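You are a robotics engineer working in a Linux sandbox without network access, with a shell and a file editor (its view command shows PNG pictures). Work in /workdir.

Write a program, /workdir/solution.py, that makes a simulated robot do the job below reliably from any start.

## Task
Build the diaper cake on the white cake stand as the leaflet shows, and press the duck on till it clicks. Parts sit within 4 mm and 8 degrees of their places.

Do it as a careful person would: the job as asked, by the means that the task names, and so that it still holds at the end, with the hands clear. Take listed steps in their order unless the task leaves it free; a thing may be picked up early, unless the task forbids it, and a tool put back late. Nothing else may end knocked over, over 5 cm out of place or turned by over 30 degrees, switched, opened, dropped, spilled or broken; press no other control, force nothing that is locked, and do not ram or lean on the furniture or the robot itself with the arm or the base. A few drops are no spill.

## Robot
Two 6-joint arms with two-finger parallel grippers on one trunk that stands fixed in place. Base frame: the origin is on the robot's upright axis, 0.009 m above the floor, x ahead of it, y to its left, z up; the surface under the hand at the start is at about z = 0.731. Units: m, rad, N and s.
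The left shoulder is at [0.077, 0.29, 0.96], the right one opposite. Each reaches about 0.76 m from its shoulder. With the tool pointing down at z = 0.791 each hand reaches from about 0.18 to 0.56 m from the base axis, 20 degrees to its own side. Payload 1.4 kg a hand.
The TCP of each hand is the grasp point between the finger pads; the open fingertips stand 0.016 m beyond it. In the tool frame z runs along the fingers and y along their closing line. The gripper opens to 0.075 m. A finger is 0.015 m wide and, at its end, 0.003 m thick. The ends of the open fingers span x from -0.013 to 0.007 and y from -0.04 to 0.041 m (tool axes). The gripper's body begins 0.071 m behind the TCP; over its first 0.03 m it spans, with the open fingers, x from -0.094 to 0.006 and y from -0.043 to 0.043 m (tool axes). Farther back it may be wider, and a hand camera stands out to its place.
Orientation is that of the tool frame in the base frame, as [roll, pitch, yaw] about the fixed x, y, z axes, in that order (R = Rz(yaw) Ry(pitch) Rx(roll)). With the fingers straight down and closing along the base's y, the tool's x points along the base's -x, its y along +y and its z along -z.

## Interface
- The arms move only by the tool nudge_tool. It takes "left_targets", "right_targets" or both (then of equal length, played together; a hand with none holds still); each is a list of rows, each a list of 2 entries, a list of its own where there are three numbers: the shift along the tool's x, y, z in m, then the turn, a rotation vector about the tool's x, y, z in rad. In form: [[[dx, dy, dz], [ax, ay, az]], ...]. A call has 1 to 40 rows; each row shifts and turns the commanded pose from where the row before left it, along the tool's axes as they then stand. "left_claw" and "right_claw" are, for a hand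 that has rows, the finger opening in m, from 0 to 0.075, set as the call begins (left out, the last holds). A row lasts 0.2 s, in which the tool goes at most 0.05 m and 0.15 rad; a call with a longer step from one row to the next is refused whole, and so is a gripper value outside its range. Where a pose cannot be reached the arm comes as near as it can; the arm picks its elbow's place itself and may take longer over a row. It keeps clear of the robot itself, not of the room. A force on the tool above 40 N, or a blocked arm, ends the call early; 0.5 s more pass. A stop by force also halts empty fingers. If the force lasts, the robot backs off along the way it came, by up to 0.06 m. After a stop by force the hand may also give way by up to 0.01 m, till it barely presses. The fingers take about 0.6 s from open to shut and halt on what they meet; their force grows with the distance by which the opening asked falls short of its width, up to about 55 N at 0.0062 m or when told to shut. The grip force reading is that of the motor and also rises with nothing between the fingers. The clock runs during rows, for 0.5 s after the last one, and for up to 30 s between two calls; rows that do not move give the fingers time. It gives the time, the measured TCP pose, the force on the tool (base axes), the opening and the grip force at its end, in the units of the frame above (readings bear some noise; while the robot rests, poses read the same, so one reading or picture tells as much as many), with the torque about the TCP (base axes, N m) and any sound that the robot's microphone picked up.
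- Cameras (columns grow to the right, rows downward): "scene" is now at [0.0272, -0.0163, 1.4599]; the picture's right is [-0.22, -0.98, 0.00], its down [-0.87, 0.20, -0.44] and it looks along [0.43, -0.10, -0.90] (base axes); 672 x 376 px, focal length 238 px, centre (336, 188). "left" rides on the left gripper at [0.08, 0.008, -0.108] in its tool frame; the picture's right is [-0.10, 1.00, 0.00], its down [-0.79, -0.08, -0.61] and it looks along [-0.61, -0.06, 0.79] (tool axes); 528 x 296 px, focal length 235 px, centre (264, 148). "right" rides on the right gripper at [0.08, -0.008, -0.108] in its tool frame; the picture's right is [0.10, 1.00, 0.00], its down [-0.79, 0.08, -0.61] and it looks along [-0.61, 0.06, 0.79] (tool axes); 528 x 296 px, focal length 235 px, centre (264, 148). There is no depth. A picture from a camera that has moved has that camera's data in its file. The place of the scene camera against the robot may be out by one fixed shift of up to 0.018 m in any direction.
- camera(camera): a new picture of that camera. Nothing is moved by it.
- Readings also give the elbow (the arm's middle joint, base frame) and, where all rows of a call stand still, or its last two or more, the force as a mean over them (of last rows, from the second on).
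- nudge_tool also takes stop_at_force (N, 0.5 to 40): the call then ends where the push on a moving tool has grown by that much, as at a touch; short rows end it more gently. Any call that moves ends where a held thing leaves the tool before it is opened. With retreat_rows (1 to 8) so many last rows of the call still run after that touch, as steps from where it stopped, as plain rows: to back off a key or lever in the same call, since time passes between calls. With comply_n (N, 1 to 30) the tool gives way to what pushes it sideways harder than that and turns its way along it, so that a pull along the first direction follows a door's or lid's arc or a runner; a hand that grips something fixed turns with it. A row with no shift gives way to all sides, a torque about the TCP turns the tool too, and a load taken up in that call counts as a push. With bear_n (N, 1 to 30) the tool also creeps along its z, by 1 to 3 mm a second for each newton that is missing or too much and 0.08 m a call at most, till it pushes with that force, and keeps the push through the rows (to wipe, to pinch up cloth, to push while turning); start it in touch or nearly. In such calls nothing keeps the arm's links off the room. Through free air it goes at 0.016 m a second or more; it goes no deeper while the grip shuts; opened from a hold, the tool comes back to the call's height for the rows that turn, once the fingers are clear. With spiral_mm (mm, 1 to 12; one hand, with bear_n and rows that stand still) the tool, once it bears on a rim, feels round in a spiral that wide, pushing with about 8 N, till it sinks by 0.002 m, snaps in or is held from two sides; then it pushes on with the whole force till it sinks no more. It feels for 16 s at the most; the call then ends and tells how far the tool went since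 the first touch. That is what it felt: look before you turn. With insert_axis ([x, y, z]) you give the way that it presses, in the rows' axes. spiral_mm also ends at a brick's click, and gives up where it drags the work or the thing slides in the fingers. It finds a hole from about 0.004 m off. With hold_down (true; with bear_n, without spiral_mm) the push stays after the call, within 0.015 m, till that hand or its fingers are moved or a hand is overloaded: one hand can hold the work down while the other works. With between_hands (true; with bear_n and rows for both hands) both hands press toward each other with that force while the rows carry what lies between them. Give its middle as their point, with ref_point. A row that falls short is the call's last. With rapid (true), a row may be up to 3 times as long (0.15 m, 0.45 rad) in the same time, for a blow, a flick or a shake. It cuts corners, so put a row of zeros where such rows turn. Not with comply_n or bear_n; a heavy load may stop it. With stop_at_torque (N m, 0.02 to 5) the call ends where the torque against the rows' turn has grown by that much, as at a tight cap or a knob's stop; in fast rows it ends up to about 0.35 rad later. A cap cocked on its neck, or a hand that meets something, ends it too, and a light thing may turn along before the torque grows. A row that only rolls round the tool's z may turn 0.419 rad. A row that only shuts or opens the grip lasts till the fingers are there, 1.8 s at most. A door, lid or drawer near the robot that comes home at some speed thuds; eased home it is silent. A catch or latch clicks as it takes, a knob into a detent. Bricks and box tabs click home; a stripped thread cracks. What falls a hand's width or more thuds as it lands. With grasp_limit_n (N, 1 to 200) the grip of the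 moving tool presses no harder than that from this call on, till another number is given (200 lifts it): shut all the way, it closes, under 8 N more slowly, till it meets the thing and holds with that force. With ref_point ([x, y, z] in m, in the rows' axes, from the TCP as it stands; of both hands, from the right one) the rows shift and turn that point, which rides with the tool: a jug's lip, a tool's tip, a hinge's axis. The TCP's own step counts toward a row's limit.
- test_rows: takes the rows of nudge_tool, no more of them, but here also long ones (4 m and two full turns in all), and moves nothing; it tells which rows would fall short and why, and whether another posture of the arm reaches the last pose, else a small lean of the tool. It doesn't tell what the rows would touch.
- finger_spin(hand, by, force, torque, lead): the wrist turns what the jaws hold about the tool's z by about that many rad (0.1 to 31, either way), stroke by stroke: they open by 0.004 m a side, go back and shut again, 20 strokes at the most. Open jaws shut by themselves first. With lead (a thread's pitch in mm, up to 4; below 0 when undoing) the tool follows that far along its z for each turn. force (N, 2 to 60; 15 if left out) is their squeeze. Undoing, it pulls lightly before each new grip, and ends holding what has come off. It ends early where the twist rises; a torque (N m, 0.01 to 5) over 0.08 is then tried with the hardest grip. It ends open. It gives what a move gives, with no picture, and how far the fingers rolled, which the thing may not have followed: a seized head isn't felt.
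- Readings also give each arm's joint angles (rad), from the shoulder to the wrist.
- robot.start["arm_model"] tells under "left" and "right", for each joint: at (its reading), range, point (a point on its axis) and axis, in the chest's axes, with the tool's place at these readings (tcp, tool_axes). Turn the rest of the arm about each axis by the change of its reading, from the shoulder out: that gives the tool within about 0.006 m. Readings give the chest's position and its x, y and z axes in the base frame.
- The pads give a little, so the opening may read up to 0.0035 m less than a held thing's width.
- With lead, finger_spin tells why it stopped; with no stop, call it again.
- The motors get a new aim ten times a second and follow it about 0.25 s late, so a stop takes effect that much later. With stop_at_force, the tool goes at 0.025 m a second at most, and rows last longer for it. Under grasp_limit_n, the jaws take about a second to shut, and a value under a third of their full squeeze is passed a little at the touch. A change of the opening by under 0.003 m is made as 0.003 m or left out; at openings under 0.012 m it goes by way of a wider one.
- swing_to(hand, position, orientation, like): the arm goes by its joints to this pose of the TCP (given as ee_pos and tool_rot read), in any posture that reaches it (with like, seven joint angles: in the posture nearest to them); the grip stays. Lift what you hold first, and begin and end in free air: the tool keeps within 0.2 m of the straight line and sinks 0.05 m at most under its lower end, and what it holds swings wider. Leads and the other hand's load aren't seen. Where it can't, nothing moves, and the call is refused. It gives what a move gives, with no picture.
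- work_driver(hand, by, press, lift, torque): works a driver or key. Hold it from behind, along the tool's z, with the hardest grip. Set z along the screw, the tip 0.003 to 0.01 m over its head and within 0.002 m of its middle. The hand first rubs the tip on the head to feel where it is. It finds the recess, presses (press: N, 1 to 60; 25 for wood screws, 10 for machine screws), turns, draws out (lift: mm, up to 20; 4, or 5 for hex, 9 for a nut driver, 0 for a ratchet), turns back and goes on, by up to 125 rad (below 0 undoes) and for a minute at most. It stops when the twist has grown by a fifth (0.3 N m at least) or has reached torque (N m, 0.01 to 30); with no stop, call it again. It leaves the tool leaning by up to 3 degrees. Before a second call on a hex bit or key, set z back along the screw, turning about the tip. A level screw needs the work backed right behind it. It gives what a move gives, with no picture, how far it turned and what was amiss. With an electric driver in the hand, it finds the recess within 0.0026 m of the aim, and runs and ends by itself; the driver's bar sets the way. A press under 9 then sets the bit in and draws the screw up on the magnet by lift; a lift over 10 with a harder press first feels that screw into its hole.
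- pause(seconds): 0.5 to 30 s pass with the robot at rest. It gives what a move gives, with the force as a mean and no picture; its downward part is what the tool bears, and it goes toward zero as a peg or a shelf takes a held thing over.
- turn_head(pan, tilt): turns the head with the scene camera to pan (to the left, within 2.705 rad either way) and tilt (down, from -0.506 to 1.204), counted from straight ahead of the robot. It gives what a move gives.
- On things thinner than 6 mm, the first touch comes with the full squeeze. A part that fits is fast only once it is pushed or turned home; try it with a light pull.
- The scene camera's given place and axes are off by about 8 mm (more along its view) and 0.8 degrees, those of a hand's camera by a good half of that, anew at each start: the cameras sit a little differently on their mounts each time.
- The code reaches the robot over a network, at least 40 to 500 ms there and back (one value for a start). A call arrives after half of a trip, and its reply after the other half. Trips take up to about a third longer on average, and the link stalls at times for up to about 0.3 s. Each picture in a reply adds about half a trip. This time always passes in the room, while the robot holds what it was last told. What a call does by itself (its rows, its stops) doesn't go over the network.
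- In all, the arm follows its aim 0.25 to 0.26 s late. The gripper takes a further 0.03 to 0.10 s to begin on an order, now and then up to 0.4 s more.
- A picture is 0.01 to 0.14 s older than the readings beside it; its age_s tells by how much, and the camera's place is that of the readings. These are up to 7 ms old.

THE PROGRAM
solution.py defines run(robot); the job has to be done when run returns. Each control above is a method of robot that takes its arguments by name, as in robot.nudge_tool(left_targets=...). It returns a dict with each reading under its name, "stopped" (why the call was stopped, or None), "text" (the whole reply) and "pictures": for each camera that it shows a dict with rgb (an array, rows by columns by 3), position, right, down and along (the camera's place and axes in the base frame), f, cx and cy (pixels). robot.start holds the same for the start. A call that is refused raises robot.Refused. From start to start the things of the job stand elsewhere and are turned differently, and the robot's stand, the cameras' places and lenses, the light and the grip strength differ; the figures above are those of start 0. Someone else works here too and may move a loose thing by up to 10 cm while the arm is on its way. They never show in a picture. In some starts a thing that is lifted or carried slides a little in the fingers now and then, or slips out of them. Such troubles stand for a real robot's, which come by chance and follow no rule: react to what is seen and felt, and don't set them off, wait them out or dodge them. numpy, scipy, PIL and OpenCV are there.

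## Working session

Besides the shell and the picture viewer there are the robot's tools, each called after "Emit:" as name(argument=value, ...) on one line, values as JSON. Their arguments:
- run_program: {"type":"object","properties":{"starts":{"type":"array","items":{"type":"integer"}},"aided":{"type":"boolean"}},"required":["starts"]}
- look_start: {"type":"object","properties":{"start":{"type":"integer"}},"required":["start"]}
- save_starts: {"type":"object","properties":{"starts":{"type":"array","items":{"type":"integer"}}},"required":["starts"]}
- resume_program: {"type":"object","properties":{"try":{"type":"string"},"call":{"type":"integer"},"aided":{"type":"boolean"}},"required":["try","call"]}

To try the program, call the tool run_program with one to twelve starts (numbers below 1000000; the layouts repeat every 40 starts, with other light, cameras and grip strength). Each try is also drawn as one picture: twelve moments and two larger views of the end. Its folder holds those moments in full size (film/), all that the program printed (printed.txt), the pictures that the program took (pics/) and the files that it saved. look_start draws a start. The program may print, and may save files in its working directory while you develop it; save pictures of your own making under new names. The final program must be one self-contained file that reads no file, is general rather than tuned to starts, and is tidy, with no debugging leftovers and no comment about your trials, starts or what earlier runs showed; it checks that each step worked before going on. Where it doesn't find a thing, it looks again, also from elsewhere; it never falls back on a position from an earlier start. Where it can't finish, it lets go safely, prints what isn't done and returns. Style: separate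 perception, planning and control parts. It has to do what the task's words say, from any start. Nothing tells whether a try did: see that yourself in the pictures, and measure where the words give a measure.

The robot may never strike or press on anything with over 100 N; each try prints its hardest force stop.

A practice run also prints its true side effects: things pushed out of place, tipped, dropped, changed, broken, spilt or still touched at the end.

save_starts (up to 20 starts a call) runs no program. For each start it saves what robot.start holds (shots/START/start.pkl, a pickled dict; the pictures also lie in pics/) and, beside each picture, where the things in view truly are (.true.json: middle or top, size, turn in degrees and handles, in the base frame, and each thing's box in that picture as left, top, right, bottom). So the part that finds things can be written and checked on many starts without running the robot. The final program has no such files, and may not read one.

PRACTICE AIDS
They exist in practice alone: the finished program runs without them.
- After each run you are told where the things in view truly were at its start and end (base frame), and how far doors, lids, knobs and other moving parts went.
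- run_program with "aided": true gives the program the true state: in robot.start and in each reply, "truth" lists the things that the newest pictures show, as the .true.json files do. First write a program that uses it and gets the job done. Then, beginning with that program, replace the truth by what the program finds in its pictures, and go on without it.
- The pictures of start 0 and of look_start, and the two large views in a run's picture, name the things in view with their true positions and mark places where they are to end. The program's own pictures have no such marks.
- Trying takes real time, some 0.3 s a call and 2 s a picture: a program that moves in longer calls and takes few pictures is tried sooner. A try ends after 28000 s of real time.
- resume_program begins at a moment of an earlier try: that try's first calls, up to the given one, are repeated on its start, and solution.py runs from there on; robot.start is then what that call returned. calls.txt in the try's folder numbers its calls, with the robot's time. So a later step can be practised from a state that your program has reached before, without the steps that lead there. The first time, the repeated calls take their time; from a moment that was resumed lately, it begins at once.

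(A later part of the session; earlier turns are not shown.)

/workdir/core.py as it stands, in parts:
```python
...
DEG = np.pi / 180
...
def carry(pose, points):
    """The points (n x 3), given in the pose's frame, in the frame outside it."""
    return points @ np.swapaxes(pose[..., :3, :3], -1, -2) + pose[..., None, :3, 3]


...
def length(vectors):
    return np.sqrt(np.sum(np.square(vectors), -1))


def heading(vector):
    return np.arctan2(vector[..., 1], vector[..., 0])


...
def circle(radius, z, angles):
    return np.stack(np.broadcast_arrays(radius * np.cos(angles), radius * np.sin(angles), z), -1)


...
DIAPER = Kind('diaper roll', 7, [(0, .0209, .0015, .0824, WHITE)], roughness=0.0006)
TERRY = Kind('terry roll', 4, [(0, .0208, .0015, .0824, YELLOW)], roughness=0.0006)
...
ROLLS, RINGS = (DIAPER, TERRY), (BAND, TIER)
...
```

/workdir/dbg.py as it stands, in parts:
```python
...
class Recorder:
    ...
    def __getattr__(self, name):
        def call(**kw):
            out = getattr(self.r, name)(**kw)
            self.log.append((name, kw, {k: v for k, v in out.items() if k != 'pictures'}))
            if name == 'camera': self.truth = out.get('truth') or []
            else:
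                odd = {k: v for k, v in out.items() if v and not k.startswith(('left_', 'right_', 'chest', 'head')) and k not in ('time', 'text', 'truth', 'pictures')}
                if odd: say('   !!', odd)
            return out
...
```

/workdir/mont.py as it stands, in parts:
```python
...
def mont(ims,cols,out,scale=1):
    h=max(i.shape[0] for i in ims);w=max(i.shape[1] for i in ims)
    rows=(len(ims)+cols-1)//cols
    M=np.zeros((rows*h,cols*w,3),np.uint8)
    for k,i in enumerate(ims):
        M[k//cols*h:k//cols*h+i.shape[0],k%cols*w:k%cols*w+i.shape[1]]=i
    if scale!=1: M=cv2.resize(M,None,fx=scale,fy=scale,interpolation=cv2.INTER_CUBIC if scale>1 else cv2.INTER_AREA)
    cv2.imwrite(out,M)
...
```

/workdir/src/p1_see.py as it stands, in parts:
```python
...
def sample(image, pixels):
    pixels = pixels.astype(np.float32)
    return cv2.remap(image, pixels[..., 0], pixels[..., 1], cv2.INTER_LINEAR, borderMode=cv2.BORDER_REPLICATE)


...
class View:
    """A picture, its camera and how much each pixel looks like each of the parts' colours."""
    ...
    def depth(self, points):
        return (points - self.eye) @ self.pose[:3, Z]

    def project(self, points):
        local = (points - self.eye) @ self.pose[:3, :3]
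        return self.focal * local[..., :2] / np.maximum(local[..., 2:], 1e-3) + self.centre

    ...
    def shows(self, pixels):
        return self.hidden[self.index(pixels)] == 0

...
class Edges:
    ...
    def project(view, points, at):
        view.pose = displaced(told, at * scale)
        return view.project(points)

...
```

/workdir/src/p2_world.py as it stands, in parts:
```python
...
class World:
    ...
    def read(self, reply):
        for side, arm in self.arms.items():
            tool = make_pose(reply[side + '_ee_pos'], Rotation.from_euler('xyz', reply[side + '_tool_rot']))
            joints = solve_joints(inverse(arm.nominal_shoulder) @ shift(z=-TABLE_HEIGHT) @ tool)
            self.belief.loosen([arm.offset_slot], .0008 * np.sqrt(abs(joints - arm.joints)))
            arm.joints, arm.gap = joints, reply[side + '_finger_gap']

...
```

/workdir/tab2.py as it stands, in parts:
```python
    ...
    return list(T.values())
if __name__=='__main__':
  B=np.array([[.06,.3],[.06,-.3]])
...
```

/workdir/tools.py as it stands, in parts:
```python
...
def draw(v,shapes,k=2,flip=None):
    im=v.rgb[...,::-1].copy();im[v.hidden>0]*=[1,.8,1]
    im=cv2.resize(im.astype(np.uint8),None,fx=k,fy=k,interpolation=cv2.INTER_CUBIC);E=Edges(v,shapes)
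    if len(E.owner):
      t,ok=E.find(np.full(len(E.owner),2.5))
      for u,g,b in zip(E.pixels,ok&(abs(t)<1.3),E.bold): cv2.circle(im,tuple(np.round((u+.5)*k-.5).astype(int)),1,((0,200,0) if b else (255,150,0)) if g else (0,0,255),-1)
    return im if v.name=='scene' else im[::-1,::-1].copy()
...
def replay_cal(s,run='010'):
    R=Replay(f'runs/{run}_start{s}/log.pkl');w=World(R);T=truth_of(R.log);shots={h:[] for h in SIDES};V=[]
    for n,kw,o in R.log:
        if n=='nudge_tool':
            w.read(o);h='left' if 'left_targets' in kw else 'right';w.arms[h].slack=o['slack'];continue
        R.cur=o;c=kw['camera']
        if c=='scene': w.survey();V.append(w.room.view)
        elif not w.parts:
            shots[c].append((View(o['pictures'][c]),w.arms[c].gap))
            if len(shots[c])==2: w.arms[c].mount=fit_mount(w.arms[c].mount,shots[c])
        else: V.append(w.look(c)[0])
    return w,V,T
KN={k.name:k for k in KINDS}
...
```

```bash
cd /workdir; cut -c1-170 runs/013_start33/trace.txt | head -75
```

```text
1    !! {"left joints allow a turn about the tool's z of": [2.094, -2.094]}
3    !! {"left joints allow a turn about the tool's z of": [2.094, -2.094]}
5    !! {"left joints allow a turn about the tool's z of": [2.269, -2.269]}
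6    !! {"right joints allow a turn about the tool's z of": [2.094, -2.094]}
8    !! {"right joints allow a turn about the tool's z of": [2.094, -2.094]}
10    !! {"right joints allow a turn about the tool's z of": [2.269, -2.269]}
11   look scene all 909 0.98 
12    !! {"left joints allow a turn about the tool's z of": [2.094, -2.094]}
13   look left all 705 0.96 
14    !! {"left joints allow a turn about the tool's z of": [0.873, -3.316]}
15   look left all 444 0.97 
16    !! {"left joints allow a turn about the tool's z of": [2.269, -2.269]}
17    !! {"right joints allow a turn about the tool's z of": [2.094, -2.094]}
18   look right all 681 0.96 
19    !! {"right joints allow a turn about the tool's z of": [3.316, -0.873]}
20   look right all 509 0.92 
21    !! {"right joints allow a turn about the tool's z of": [2.269, -2.269]}
22   look scene all 910 0.97 
22 PICK left ribbon band [513. 181.  23.] pitch 42 q [-0.5  1.2  0.8  1.  -0.7 -1.4] t=51 cpu=26
23    !! {"left joints allow a turn about the tool's z of": [0.349, -0.524]}
24   look scene all 699 0.94 part 80 0.80 ribbon at [ 78.1 220.8  22.6] yaw -73 tilt 0.0 est-true [-0.9  3.8 -0.4] true yaw -73.0 tilt 0
25   look left all 256 0.98 part 226 1.00 ribbon at [ 78.4 220.9  22.6] yaw -73 tilt 0.0 est-true [-0.6  3.9 -0.4] true yaw -73.0 tilt 0
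26    !! {"left joints allow a turn about the tool's z of": [0.524, -0.524]}
26   glide miss [-1.3  1.4 -5.3] z 69 F [9.9, -7.9, -0.5]
27    !! {"left joints allow a turn about the tool's z of": [0.524, -0.524]}
27   settle miss [ 0.1  0.5 -2.8]
28    !! {"left joints allow a turn about the tool's z of": [0.524, -0.524]}
28   glide miss [0.3 0.3 2.6] z 41 F [-8.0, 3.8, 2.0]
29    !! {"left joints allow a turn about the tool's z of": [0.524, -0.524]}
30    !! {"left joints allow a turn about the tool's z of": [0.524, -0.524]}
31    !! {"left joints allow a turn about the tool's z of": [0.524, -0.524]}
31   settle miss [ 0.3  0.5 -0.4]
32    !! {"left joints allow a turn about the tool's z of": [0.524, -0.524]}
32   grip (0, 25) 0.0029 27.2
33    !! {"left joints allow a turn about the tool's z of": [0.524, -0.524]}
33   glide miss [-1.6  1.4 -4.8] z 69 F [-1.2, 0.0, -2.1]
33 PLACE cake [ 0.  0. 14.] yaw 110
34   look left all 159 0.58 part 149 0.62 ribbon at [ 77.8 224.1  50.9] yaw -74 tilt 1.9 est-true [-4.2  3.1 -0.1] true yaw -77.0 tilt 2
35    !! {"left joints allow a turn about the tool's z of": [1.571, -2.618]}
36    !! {"left joints allow a turn about the tool's z of": [0.524, -0.873]}
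37    !! {"right joints allow a turn about the tool's z of": [2.793, -1.396]}
38   look left all 150 0.65 part 111 0.64 ribbon at [  7.1   5.8 256.5] yaw 112 tilt 3.2 est-true [2.1 5.8 3.5] true yaw 107.0 tilt 1
39   look right all 513 0.97 part 0 0.00 ribbon at [  8.    6.4 256.3] yaw 112 tilt 3.3 est-true [3.  6.4 3.3] true yaw 107.0 tilt 1
40    !! {"left joints allow a turn about the tool's z of": [0.524, -3.665]}
40   glide miss [-0.4  1.2 -0.8] z 67 F [-2.4, 0.7, 1.5]
41   look left all 325 0.74 part 115 0.71 ribbon at [ 1.  0. 50.] yaw 110 tilt 2.0 est-true [2. 6. 2.] true yaw 105.0 tilt 2
42   look right all 522 0.97 part 102 1.00 ribbon at [-2.8 -5.1 47.8] yaw 109 tilt 1.9 est-true [-1.8  0.9 -0.2] true yaw 105.0 tilt 2
43    !! {"left joints allow a turn about the tool's z of": [0.524, -3.665]}
44    !! {"left joints allow a turn about the tool's z of": [0.524, -3.665]}
45    !! {"left joints allow a turn about the tool's z of": [0.524, -3.665]}
45   settle miss [-0.2  0.4 -0.5]
46    !! {"left joints allow a turn about the tool's z of": [0.524, -3.665]}
46   glide miss [-0.1  0.2  2.7] z 54 F [-0.5, -0.5, 2.2]
47    !! {"left joints allow a turn about the tool's z of": [0.524, -3.665]}
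47   grip (np.float64(0.029),) 0.0288 0.0
48    !! {"left joints allow a turn about the tool's z of": [0.524, -3.665]}
48   glide miss [ 0.9 -1.  -1.1] z 108 F [-0.3, -1.0, -2.8]
49   look left all 489 0.88 part 113 0.99 ribbon at [ 0.5  0.9 38.2] yaw 110 tilt 0.2 est-true [-1.5  0.9 -0.8] true yaw 107.0 tilt 0
50   look right all 562 0.98 part 126 1.00 ribbon at [ 0.3  0.5 38.3] yaw 110 tilt 0.1 est-true [-1.7  0.5 -0.7] true yaw 107.0 tilt 0
50 PICK right diaper roll [296. 209.  41.] pitch 57 q [ 1.1  0.8  1.8 -0.4 -0.1 -0. ] t=112 cpu=29
51    !! {"left joints allow a turn about the tool's z of": [2.269, -2.269]}
52    !! {"right joints allow a turn about the tool's z of": [2.094, -2.094]}
53   look scene all 482 0.88 part 0 0.00 diaper at [-137.1  247.2   41.2] yaw 38 tilt 0.0 est-true [-3.1  0.2 -1.8] true yaw -179.0 tilt 0
54   look right all 220 0.51 part 51 0.84 diaper at [-137.8  245.5   41.2] yaw 38 tilt 0.0 est-true [-3.8 -1.5 -1.8] true yaw -179.0 tilt 0
55    !! {"right joints allow a turn about the tool's z of": [2.094, -2.094]}
55   glide miss [-0.8 -1.9 -2.3] z 99 F [-1.3, -3.4, 1.8]
56    !! {"right joints allow a turn about the tool's z of": [2.094, -2.094]}
56   settle miss [ 0.9  0.9 -0.7]
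57    !! {"right joints allow a turn about the tool's z of": [2.094, -2.094]}
57   glide miss [ 0.6 -0.9  0.3] z 71 F [-0.1, 1.1, 2.5]
57   settle miss [ 0.6 -0.9  0.3]
58    !! {"right joints allow a turn about the tool's z of": [2.094, -2.094]}
58   grip (0, 15) 0.039 11.2
59    !! {"right joints allow a turn about the tool's z of": [2.094, -2.094]}
59   glide miss [ 0.  -0.6 -6.5] z 101 F [-0.4, 1.0, -1.8]
```

View /workdir/runs/013_start32/film.png

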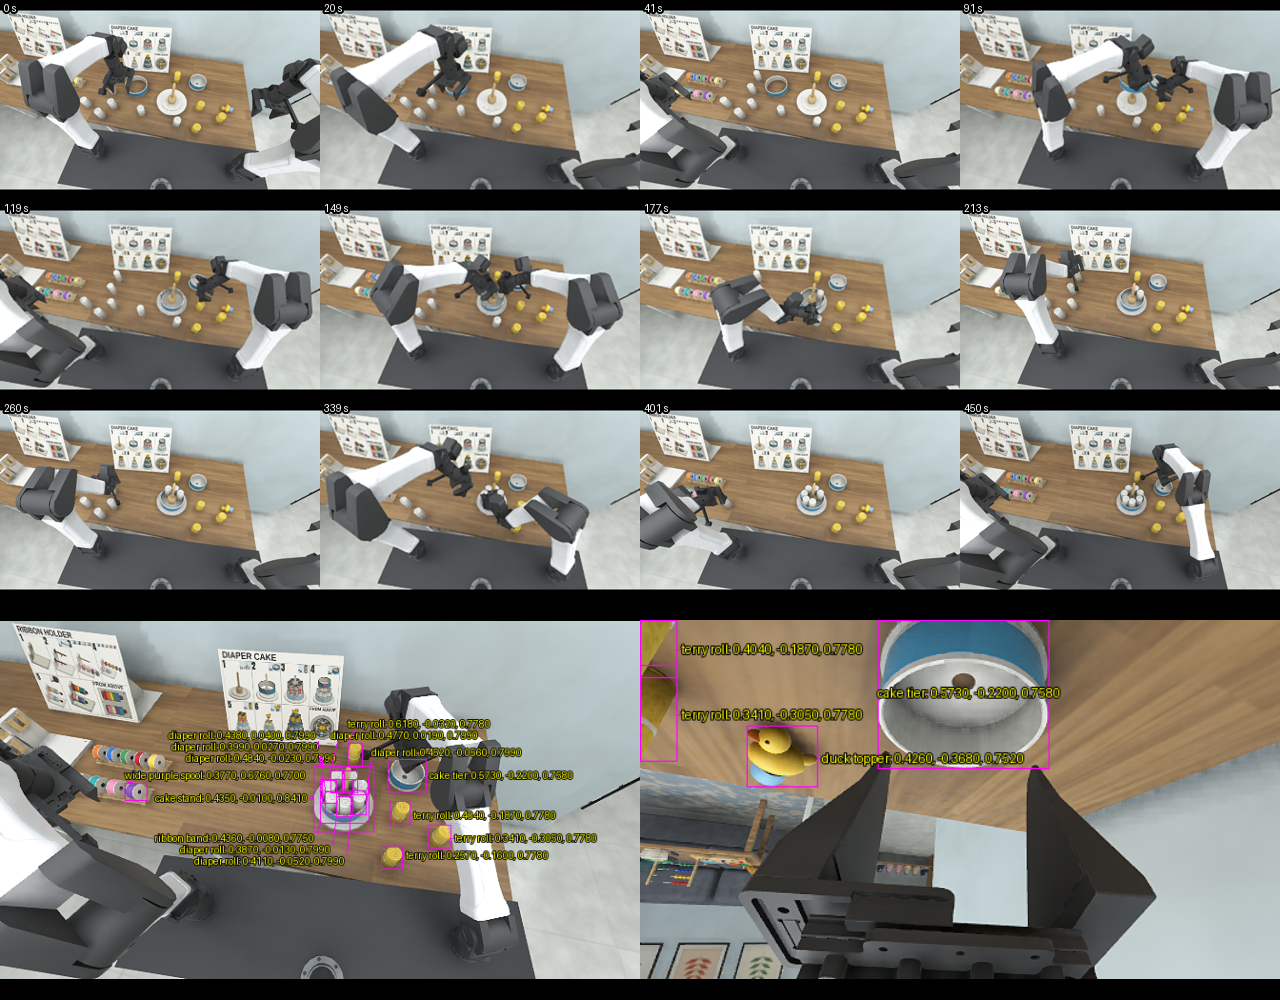

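```bash
cd /workdir && grep -v 'joints allow' runs/013_start33/trace.txt | cut -c1-150 | sed -n '33,60p'; echo; grep -v 'joints allow' runs/013_start32/trace.txt | cut -c1-135 | sed -n '7,200p' | sed 's/ true yaw.*tilt/ t/; s/ F \[.*//; s/diaper at//; s/yaw [-0-9]* //' | grep -v 'look scene' | head -90
```

```text
56   settle miss [ 0.9  0.9 -0.7]
57   glide miss [ 0.6 -0.9  0.3] z 71 F [-0.1, 1.1, 2.5]
57   settle miss [ 0.6 -0.9  0.3]
58   grip (0, 15) 0.039 11.2
59   glide miss [ 0.  -0.6 -6.5] z 101 F [-0.4, 1.0, -1.8]
59 PLACE cake [50. -5. 20.] yaw 0
60   look right all 217 0.63 part 106 0.72 diaper at [-136.7  248.5   63.4] yaw 38 tilt 5.4 est-true [-2.7  2.5 -0.6] true yaw -179.0 tilt 0
63   look right all 276 0.64 part 58 0.72 diaper at [ 72.7 -11.5 110. ] yaw 70 tilt 0.3 est-true [ 2.7  1.5 -5. ] true yaw -147.0 tilt 6
64   look left all 569 0.91 part 26 0.73 diaper at [ 72.5 -13.2 112. ] yaw 70 tilt 1.4 est-true [ 2.5 -0.2 -3. ] true yaw -147.0 tilt 6
65   glide miss [ 0.4 -1.  -6.3] z 143 F [5.6, -0.6, -0.4]
66   look right all 230 0.69 part 41 0.66 diaper at [ 48.8  -5.6 108. ] yaw 70 tilt 1.1 est-true [ 0.8  0.4 -4. ] true yaw -147.0 tilt 6
67   look left all 534 0.92 part 26 0.69 diaper at [ 49.   -6.3 108.5] yaw 70 tilt 1.5 est-true [ 1.  -0.3 -3.5] true yaw -147.0 tilt 6
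69   settle miss [-0.9 -0.4 -0.8]
70   glide miss [-0.4  0.7  1.3] z 116 F [0.2, 0.8, 1.8]
71   glide miss [ 3.4  3.3 11.1] z 90 F [1.2, 0.1, 3.1]
72   glide miss [1.6 2.  2.4] z 142 F [-0.8, -0.5, -2.0]
73   look right all 219 0.68 part 46 0.63 diaper at [ 51.5  -2.5 115.9] yaw 70 tilt 1.4 est-true [ 1.5 -0.5 -4.1] true yaw -147.0 tilt 4
74   look left all 536 0.93 part 30 0.73 diaper at [ 51.7  -3.2 116.4] yaw 70 tilt 0.5 est-true [ 1.7 -1.2 -3.6] true yaw -147.0 tilt 4
75   settle miss [ 0.8  0.5 -0.1]
76   glide miss [-0.7  0.5  2.6] z 116 F [0.5, 0.1, 1.5]
77   glide miss [ 2.5  2.9 13.6] z 90 F [1.2, -0.3, 3.6]
78   glide miss [1.2 0.9 0.8] z 142 F [0.4, -0.2, -2.0]
79   look right all 221 0.68 part 46 0.61 diaper at [ 51.3  -3.8 114.4] yaw 70 tilt 0.8 est-true [ 1.3 -0.8 -3.6] true yaw -147.0 tilt 4
80   look left all 537 0.92 part 29 0.79 diaper at [ 51.5  -4.2 114.8] yaw 70 tilt 0.3 est-true [ 1.5 -1.2 -3.2] true yaw -147.0 tilt 4
82   settle miss [-0.4 -0.1  0.5]
83   glide miss [ 0.3 -0.2  1.1] z 116 F [0.1, 0.1, 0.9]
84   glide miss [3.  2.  9.5] z 90 F [1.5, -0.8, 2.8]
85   glide miss [-0.4 -1.  -1.3] z 142 F [1.3, 0.7, -1.5]

22 PICK left ribbon band [519. 242.  23.] pitch 30 q [-0.3  0.9  1.4  0.5 -0.4 -0.8] t=48 cpu=26
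25   look left all 261 1.00 part 198 1.00 ribbon at [ 84.8 256.3  22.6] tilt 0.0 est-true [ 2.8  1.3 -0.4] t 
26   glide miss [0.3 3.5 1. ] z 68
26   settle miss [0.3 3.5 1. ]
27   glide miss [0.3 1.3 0.6] z 40
28   settle miss [ 0.5  0.6 -1. ]
29   grip (0, 25) 0.0028 24.2
30   glide miss [-2.1  0.9 -6.9] z 68
30 PLACE cake [ 0.  0. 14.] yaw 150
31   look left all 275 0.83 part 240 0.90 ribbon at [ 82.1 258.4  48.5] tilt 2.0 est-true [2.1 0.4 1.5] t 2
34   look left all 400 0.84 part 207 0.73 ribbon at [  4.9   6.2 246.4] tilt 1.7 est-true [-1.1 -1.8  0.4] t 
35   look right all 720 0.85 part 0 0.00 ribbon at [  4.6   6.1 246.2] tilt 1.8 est-true [-1.4 -1.9  0.2] t 2
36   glide miss [-1.6  0.8 -0.7] z 67
37   look left all 441 0.92 part 96 0.98 ribbon at [-2.4  0.5 50.6] tilt 0.5 est-true [-1.4 -1.5 -0.4] t 1
38   look right all 634 0.93 part 96 1.00 ribbon at [-2.3  0.4 50.7] tilt 0.6 est-true [-1.3 -1.6 -0.3] t 1
44   settle miss [-0.3  0.1 -0.7]
45   glide miss [-0.1  1.2  0.8] z 52
46   grip (np.float64(0.029),) 0.0288 0.1
47   glide miss [ 1.3  0.6 -0.7] z 107
48   look left all 576 0.93 part 102 0.99 ribbon at [-0.7  0.5 38.9] tilt 0.1 est-true [-1.7 -1.5 -0.1] t 0
49   look right all 705 0.89 part 113 0.99 ribbon at [-0.6  0.  38.8] tilt 0.3 est-true [-1.6 -2.  -0.2] t 0
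49 PICK right diaper roll [328. 169.  41.] pitch 45 q [ 1.1  0.7  1.7 -0.1  0.1  0. ] t=102 cpu=29
53   look right all 328 0.82 part 81 0.96  [-107.1  182.    41.2] tilt 0.0 est-true [-0.1  1.  -0.8] t
54   glide miss [-1.5 -1.7 -2.2] z 100
55   settle miss [-0.1  1.  -0. ]
56   glide miss [-2.1  0.1 -0.2] z 72
57   settle miss [-0.3  0.2 -0.3]
58   grip (0, 15) 0.0392 12.9
59   glide miss [-1.5 -1.7 -7.6] z 100
59 PLACE cake [ 18.3 -46.7  20. ] yaw 0
60   look right all 285 0.74 part 103 0.83  [-110.2  182.5   59.9] tilt 1.3 est-true [ 0.8  3.5 -3.1] true yaw 28.0 til
63   look right all 405 0.71 part 69 0.62  [ 26.7 -67.5 118.3] tilt 0.0 est-true [ 1.7  4.5 -5.7] t 3
64   look left all 599 0.94 part 24 0.96  [ 25.5 -71.3 123.2] tilt 2.9 est-true [ 0.5  0.7 -0.8] t 3
65   glide miss [-0.4 -1.3 -0.9] z 142
66   look right all 409 0.69 part 67 0.66  [ 18.1 -47.9 113.3] tilt 0.2 est-true [ 1.1  1.1 -0.7] t 1
67   look left all 578 0.95 part 15 0.87  [ 18.  -48.4 113.6] tilt 1.1 est-true [ 1.   0.6 -0.4] t 1
69   settle miss [ 0.3  0.3 -0.7]
70   glide miss [-0.8  0.3  2.1] z 115
71   glide miss [-0.7  0.4  2.7] z 89
72   grip (np.float64(0.066),) 0.0661 0.1
73   glide miss [ 0.   0.2 -3.5] z 145
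74   look right all 438 0.73 part 53 0.94  [ 17.7 -46.3  62.7] tilt 0.5 est-true [-0.3 -0.3 -0.3] t 0
75   look left all 589 0.94 part 27 0.93  [ 17.8 -45.6  62.3] tilt 0.4 est-true [-0.2  0.4 -0.7] t 0
75 PICK left diaper roll [284. -52.  41.] pitch 68 q [-0.8  0.5  2.6 -1.1  0.6  0.3] t=139 cpu=31
79   look left all 279 0.67 part 79 0.81  [-151.2  -40.2   41.2] tilt 0.0 est-true [-0.2 -0.2 -0.8] true yaw -95.0 til
80   glide miss [-1.3  1.6 -1.4] z 98
80   settle miss [-1.3  1.6 -1.4]
81   glide miss [ 0.6 -0.7  1.4] z 70
82   settle miss [ 0.1 -0.1  0.5]
83   grip (0, 15) 0.0389 12.9
84   glide miss [-1.1 -0.2 -0.2] z 101
84 PLACE cake [ 48.  -14.8  20. ] yaw 0
85   look left all 331 0.68 part 75 0.61  [-151.6  -44.    71.2] tilt 3.2 est-true [ 0.4 -4.  -0.8] true yaw -95.0 til
88   look left all 215 0.64 part 50 0.36  [ 69.2 -15.3 108.9] tilt 0.8 est-true [ 2.2 -0.3 -2.1] t 
89   look right all 450 0.84 part 33 0.88  [ 67.  -14.8 110.7] tilt 3.4 est-true [ 0.   0.2 -0.3] t
90   glide miss [ 0.5 -0.4  0.2] z 141
91   look left all 190 0.66 part 49 0.27  [ 48.7 -16.  114.8] tilt 1.0 est-true [-0.3 -1.  -0.2] t 
92   look right all 442 0.83 part 27 0.78  [ 48.7 -15.3 115. ] tilt 0.7 est-true [-0.3 -0.3  0. ] t
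96   settle miss [-0.1  0.5 -0.6]
97   glide miss [0.6 0.6 2.9] z 115
98   glide miss [-0.1  0.7  2.5] z 89
99   grip (np.float64(0.066),) 0.0658 0.1
100   glide miss [ 1.9 -0.3  4. ] z 136
101   look left all 222 0.75 part 52 0.65  [ 48.7 -12.5  63.3] tilt 1.7 est-true [-0.3  0.5  0.3] t
102   look right all 450 0.85 part 31 0.97  [ 47.8 -14.1  62.6] tilt 2.5 est-true [-1.2 -1.1 -0.4] true yaw -122.0 til
102 PICK left diaper roll [575. 391.  41.] pitch 57 q [ 0.1  0.6  2.  -0.5 -0.3 -0.2] t=176 cpu=32
106   look left all 74 0.49 part 74 0.49  [141.  402.8  41.2] tilt 0.0 est-true [-0.   1.8 -0.8] t 0
107   glide miss [-0.6 -2.2 -1.3] z 99
108   settle miss [ 1.6 -0.3  2.9]
109   glide miss [ 0.3 -0.3 -0.1] z 71
109   settle miss [ 0.3 -0.3 -0.1]
110   grip (0, 15) 0.0392 13.0
111   glide miss [-2.9 -0.1 -3.2] z 99
111 PLACE cake [41.5 28.3 20. ] yaw 0
112   look left all 113 0.58 part 89 0.56  [141.3 403.7  66.3] tilt 2.9 est-true [ 4.3  3.7 -1.7] t 1
116   look left all 417 0.82 part 49 0.53  [ 57.2  40.9 119.7] tilt 0.3 est-true [ 1.2 -2.1 -3.3] t 4
117   look right all 469 0.84 part 38 0.76  [ 56.7  43.6 122. ] tilt 0.6 est-true [ 0.7  0.6 -1. ] t 
118   glide miss [-0.7  0.1 -2.3] z 143
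119   look left all 463 0.86 part 33 0.27  [ 40.1  28.  111.3] tilt 0.6 est-true [ 0.1  0.  -1.7] t 4
120   look right all 443 0.86 part 9 0.78  [ 40.   28.4 111.4] tilt 0.7 est-true [-0.   0.4 -1.6] t 4
122   settle miss [ 0.3 -0.5 -1.2]
123   glide miss [-1.6  0.5 -0.6] z 116
124   glide miss [-1.5  0.5  0.5] z 90
125   grip (np.float64(0.066),) 0.0661 0.0
126   glide miss [ 0.1  0.9 -0.4] z 140
127   look left all 488 0.89 part 16 0.94  [40.6 31.  60.6] tilt 0.3 est-true [ 0.6 -0.  -2.4] t 0
128   look right all 450 0.88 part 18 0.94  [40.5 32.8 61.6] tilt 0.6 est-true [ 0.5  1.8 -1.4] t 0
128 PICK left diaper roll [462. 396.  41.] pitch 57 q [ 0.1  0.4  2.5 -0.6 -0.6 -0.4] t=216 cpu=34
132   look left all 78 1.00 part 78 1.00  [ 26.6 409.6  41.2] tilt 0.0 est-true [-0.4  1.6 -0.8] t 0
133   glide miss [-1.2 -1.2 -1.2] z 99
```

```bash
cd /workdir && sed -i "s/k.startswith(('left_', 'right_', 'chest', 'head'))/k.startswith(('left_', 'right_', 'chest', 'head')) and 'joints allow' not in k/" dbg.py && ls runs/013_start33/pics | sed -n '7,14p' && cat > ov.py <<'E'
"""ov.py RUN START cols k idx...: overlays of logged looks"""
from tools import *
import json,glob
def load(run,s):
    d=glob.glob(f'runs/{int(run):03d}_start{s}*')[0];log,looks=pickle.load(open(d+'/log.pkl','rb'));L={}
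    for i,name,pose,hid,shapes,truth in looks: L[i]=(name,pose,hid,shapes,truth)
    def get(i):
        name,pose,hid,shapes,truth=L[i];f=f'{d}/pics/{i:03d}_{name}';j=json.load(open(f+'.json'))
        rgb=cv2.imread(f+'.png')[...,::-1]
        v=View(dict(rgb=rgb,f=j.get('f',j.get('focal_px')),cx=rgb.shape[1]/2,cy=rgb.shape[0]/2,right=[1,0,0],down=[0,1,0],along=[0,0,1],position=[0,0,0]),name)
        v.pose=pose;v.hidden=np.unpackbits(hid)[:v.hidden.size].reshape(v.hidden.shape)
        return v,[(KN[n],p) for n,p in shapes],truth
    return get,L,log
if __name__=='__main__':
    get,L,log=load(*sys.argv[1:3]);ims=[]
    for i in map(int,sys.argv[5:]):
        v,sh,T=get(i);im=draw(v,sh,float(sys.argv[4]));cv2.putText(im,str(i),(5,20),0,.6,(0,0,255),2);ims.append(im)
    mont.mont(ims,int(sys.argv[3]),'v/a.png')
E
cat runs/013_start33/pics/060_right.json; python ov.py 13 33 2 1.5 34 38 54 60 63 64
```

```text
002_left.json
002_left.png
004_left.json
004_left.png
009_right.json
009_right.png
011_right.json
011_right.pngcat: runs/013_start33/pics/060_right.json: No such file or directory
Traceback (most recent call last):
  File "/workdir/ov.py", line 17, in <module>
    v,sh,T=get(i);im=draw(v,sh,float(sys.argv[4]));cv2.putText(im,str(i),(5,20),0,.6,(0,0,255),2);ims.append(im)
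           ~~~^^^
  File "/workdir/ov.py", line 8, in get
    name,pose,hid,shapes,truth=L[i];f=f'{d}/pics/{i:03d}_{name}';j=json.load(open(f+'.json'))
                                                                             ~~~~^^^^^^^^^^^
FileNotFoundError: [Errno 2] No such file or directory: 'runs/013_start33/pics/034_left.json'
```

```bash
cd /workdir && head -14 runs/013_start33/calls.txt | cut -c1-160; ls runs/013_start33/pics | grep png | tr '\n' ' '; cat runs/013_start33/pics/002_left.json; python -c "
import pickle
log,looks=pickle.load(open('runs/013_start33/log.pkl','rb'));print([i+1 for i,l in enumerate(log) if l[0]=='camera']);print(log[31][2]['text'])"
```

```text
1 2.4 s nudge_tool
2 2.7 s camera
3 5.0 s nudge_tool
4 5.3 s camera
5 9.4 s nudge_tool
6 12.3 s nudge_tool
7 12.7 s camera
8 14.9 s nudge_tool
9 15.2 s camera
10 17.9 s nudge_tool
11 18.2 s camera
12 24.4 s nudge_tool
13 24.8 s camera
14 27.9 s nudge_tool
000_left.png 000_right.png 000_scene.png 002_left.png 004_left.png 009_right.png 011_right.png 014_scene.png 017_left.png 019_left.png 023_right.png 026_right.png 029_scene.png 032_scene.png 033_left.png 044_left.png 050_left.png 051_right.png 053_left.png 055_right.png 063_left.png 064_right.png 069_scene.png 070_right.png 077_right.png 081_right.png 082_left.png 084_right.png 086_left.png 093_right.png 094_left.png 099_right.png 101_left.png 108_right.png 109_left.png 120_right.png 121_left.png {"position": [0.2461, 0.2467, 1.1019], "right": [0.4069, 0.9134, 0.0134], "down": [0.6378, -0.2946, 0.7115], "along": [0.6539, -0.2809, -0.7025], "f": 234.6, "cx": 264.0, "cy": 148.0, "age_s": 0.034}[2, 4, 7, 9, 11, 13, 15, 18, 20, 22, 24, 25, 34, 38, 39, 41, 42, 49, 50, 53, 54, 60, 63, 64, 66, 67, 73, 74, 79, 80, 86, 87, 97, 98]
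time: 91.6
left_ee_pos: [0.5808, 0.1322, 0.778]
left_tool_rot: [-3.074, 0.745, -2.112]
left_contact_force: [2.3, -2.3, 0.4]
left_mean force: [-1.62, 0.64, 0.15]
left_moment: [-0.04, 0.04, -0.01]
left_finger_gap: 0.0029
left_grip_force: 27.2
left_joint angles: [0.456, 1.189, 0.0, 0.846, 0.937, 2.302, 1.393]
left_elbow: [0.298, 0.183, 1.0591]
right_ee_pos: [0.1796, -0.5112, 1.051]
right_tool_rot: [-3.14, 0.543, 2.091]
right_contact_force: [0.8, -0.6, 1.5]
right_mean force: [1.24, -0.28, 1.19]
right_moment: [0.01, 0.04, 0.03]
right_finger_gap: 0.0749
right_grip_force: 0.1
right_joint angles: [-1.056, -0.403, 0.0, 1.904, 1.098, 1.569, -0.003]
right_elbow: [0.0191, -0.2271, 1.2029]
left joints allow a turn about the tool's z of: [0.524, -0.524]
chest position: [0.0001, 0.0001, 0.96]
chest axes: [[1.0, 0.0, 0.0], [0.0, 1.0, 0.0], [0.0, 0.0, 1.0]]
head pan, tilt: [-0.08, 1.049]
```

```bash
cd /workdir && python - <<'E'
s=open('ov.py').read()
s=s.replace("f=f'{d}/pics/{i:03d}_{name}';","f=files[i][:-4];")
s=s.replace("    def get(i):","    files=dict(zip([i+1 for i,l in enumerate(log) if l[0]=='camera'][::-1],sorted(glob.glob(d+'/pics/*.png'),key=lambda f:int(f.split('/')[-1].split('_')[0]))[::-1]))\n    def get(i):")
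open('ov.py','w').write(s)
E
python ov.py 13 33 2 1.5 34 38 54 60 63 64
```

```text
(no output)
```

View /workdir/v/a.png

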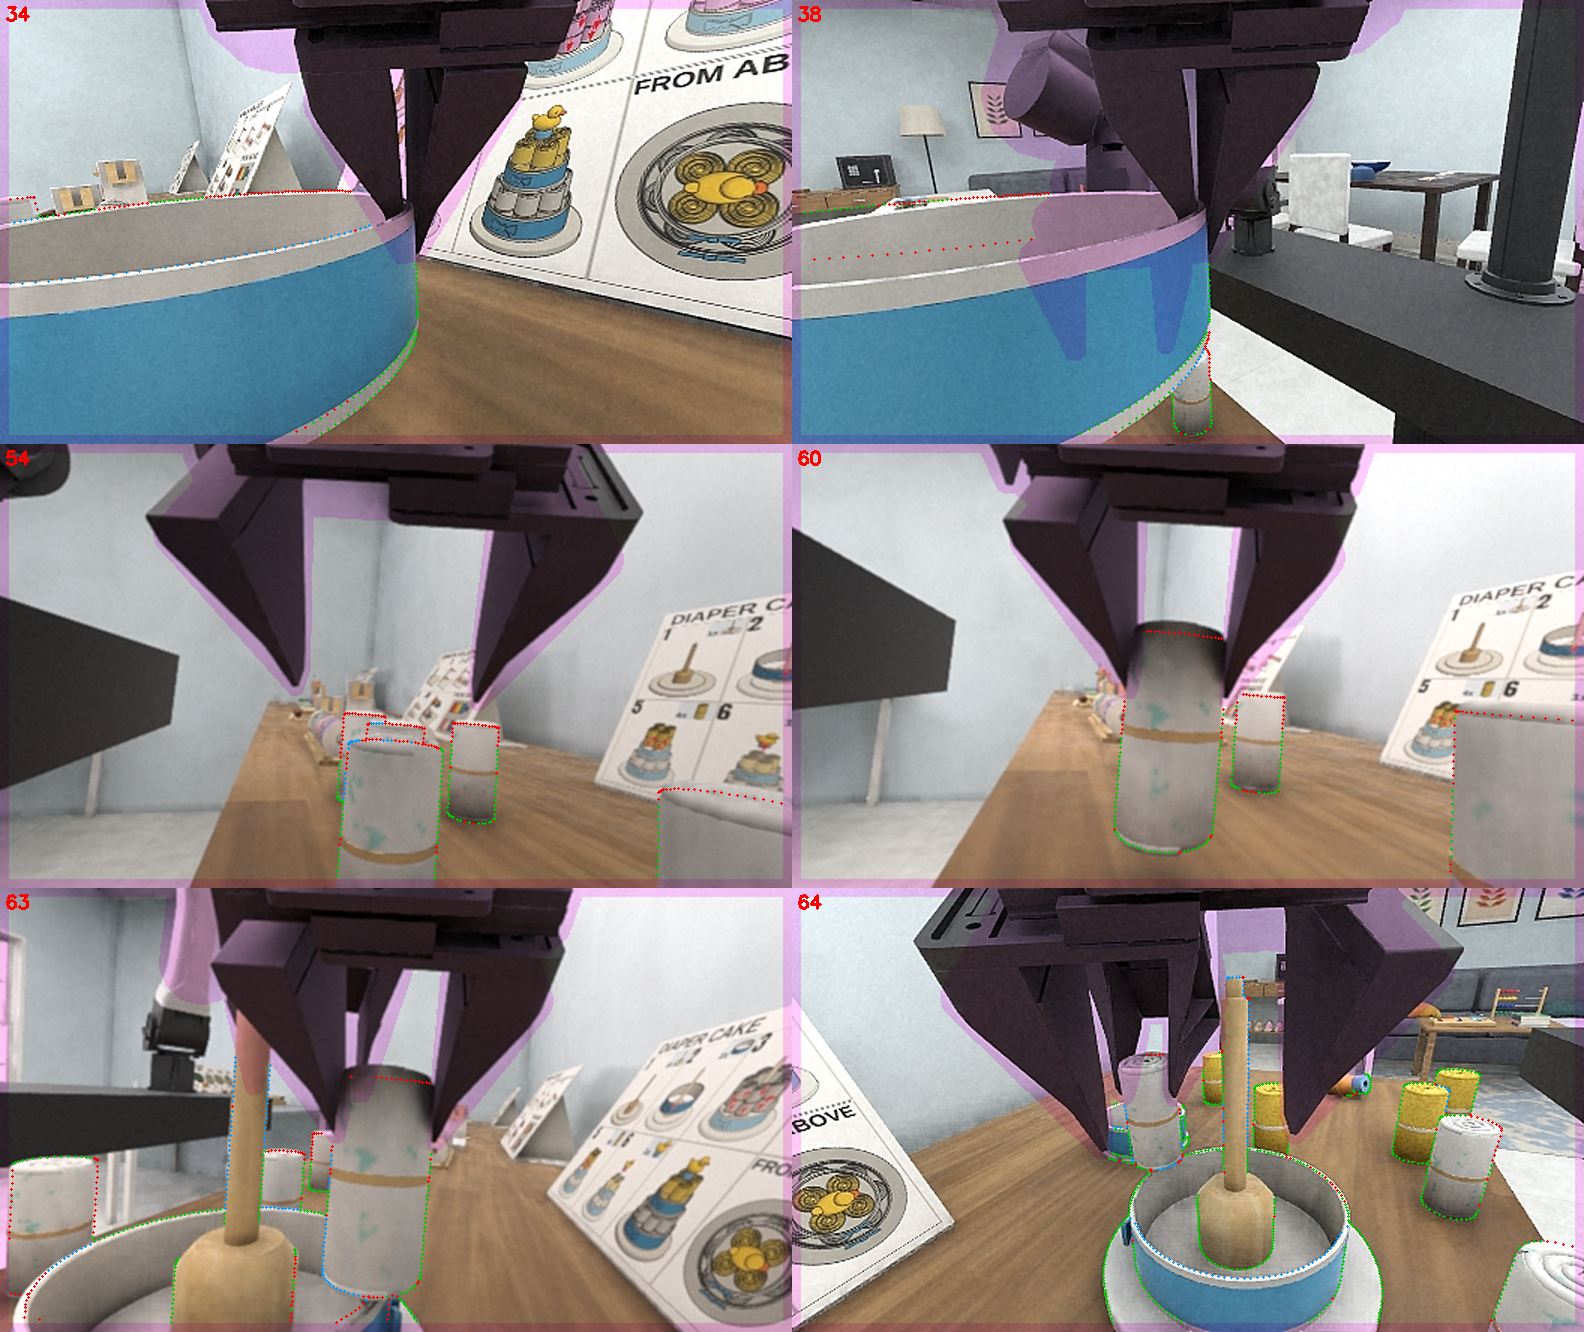

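```bash
cd /workdir && cat > t_el.py <<'E'
from ov import *
rows={DIAPER:[],TERRY:[]}
zs=np.arange(-.006,.092,.00025)
for s in (33,32):
    get,L,log=load(13,s)
    for i in L:
        if L[i][0]=='scene': continue
        v,sh,T=get(i)
        for k,P in sh:
            if k in ROLLS and abs(P[2,3])<1e-4:
                e=(v.eye-P[:3,3])@P[:3,:3];d=length(e-[0,0,.04])
                if d>.3: continue
                pts=carry(P,circle(.0209,zs[:,None],heading(e)+np.linspace(-.3,.3,24)).reshape(-1,3));px=v.project(pts)
                if v.depth(pts).min()<.03 or v.shows(px).mean()<.9: continue
                rows[k].append((np.arcsin((e[2]-.04)/d)/DEG,sample(v.rgb,px.reshape(len(zs),24,2))))
ims=[]
for k in rows:
    R=sorted(rows[k],key=lambda r:r[0]);R=R[::len(R)//60+1];im=np.hstack([r[1] for r in R])[::-1,:,::-1].astype(np.uint8).copy()
    for z in (0,.04,.045,.085): im[len(zs)-1-int(round((z+.006)/.00025)),::6]=(0,0,255)
    for j,r in enumerate(R): cv2.putText(im,f'{r[0]:.0f}',(j*24,100),0,.4,(255,0,0),1)
    ims.append(im)
mont.mont(ims,1,'v/a.png')
E
python t_el.py
```

```text
(no output)
```

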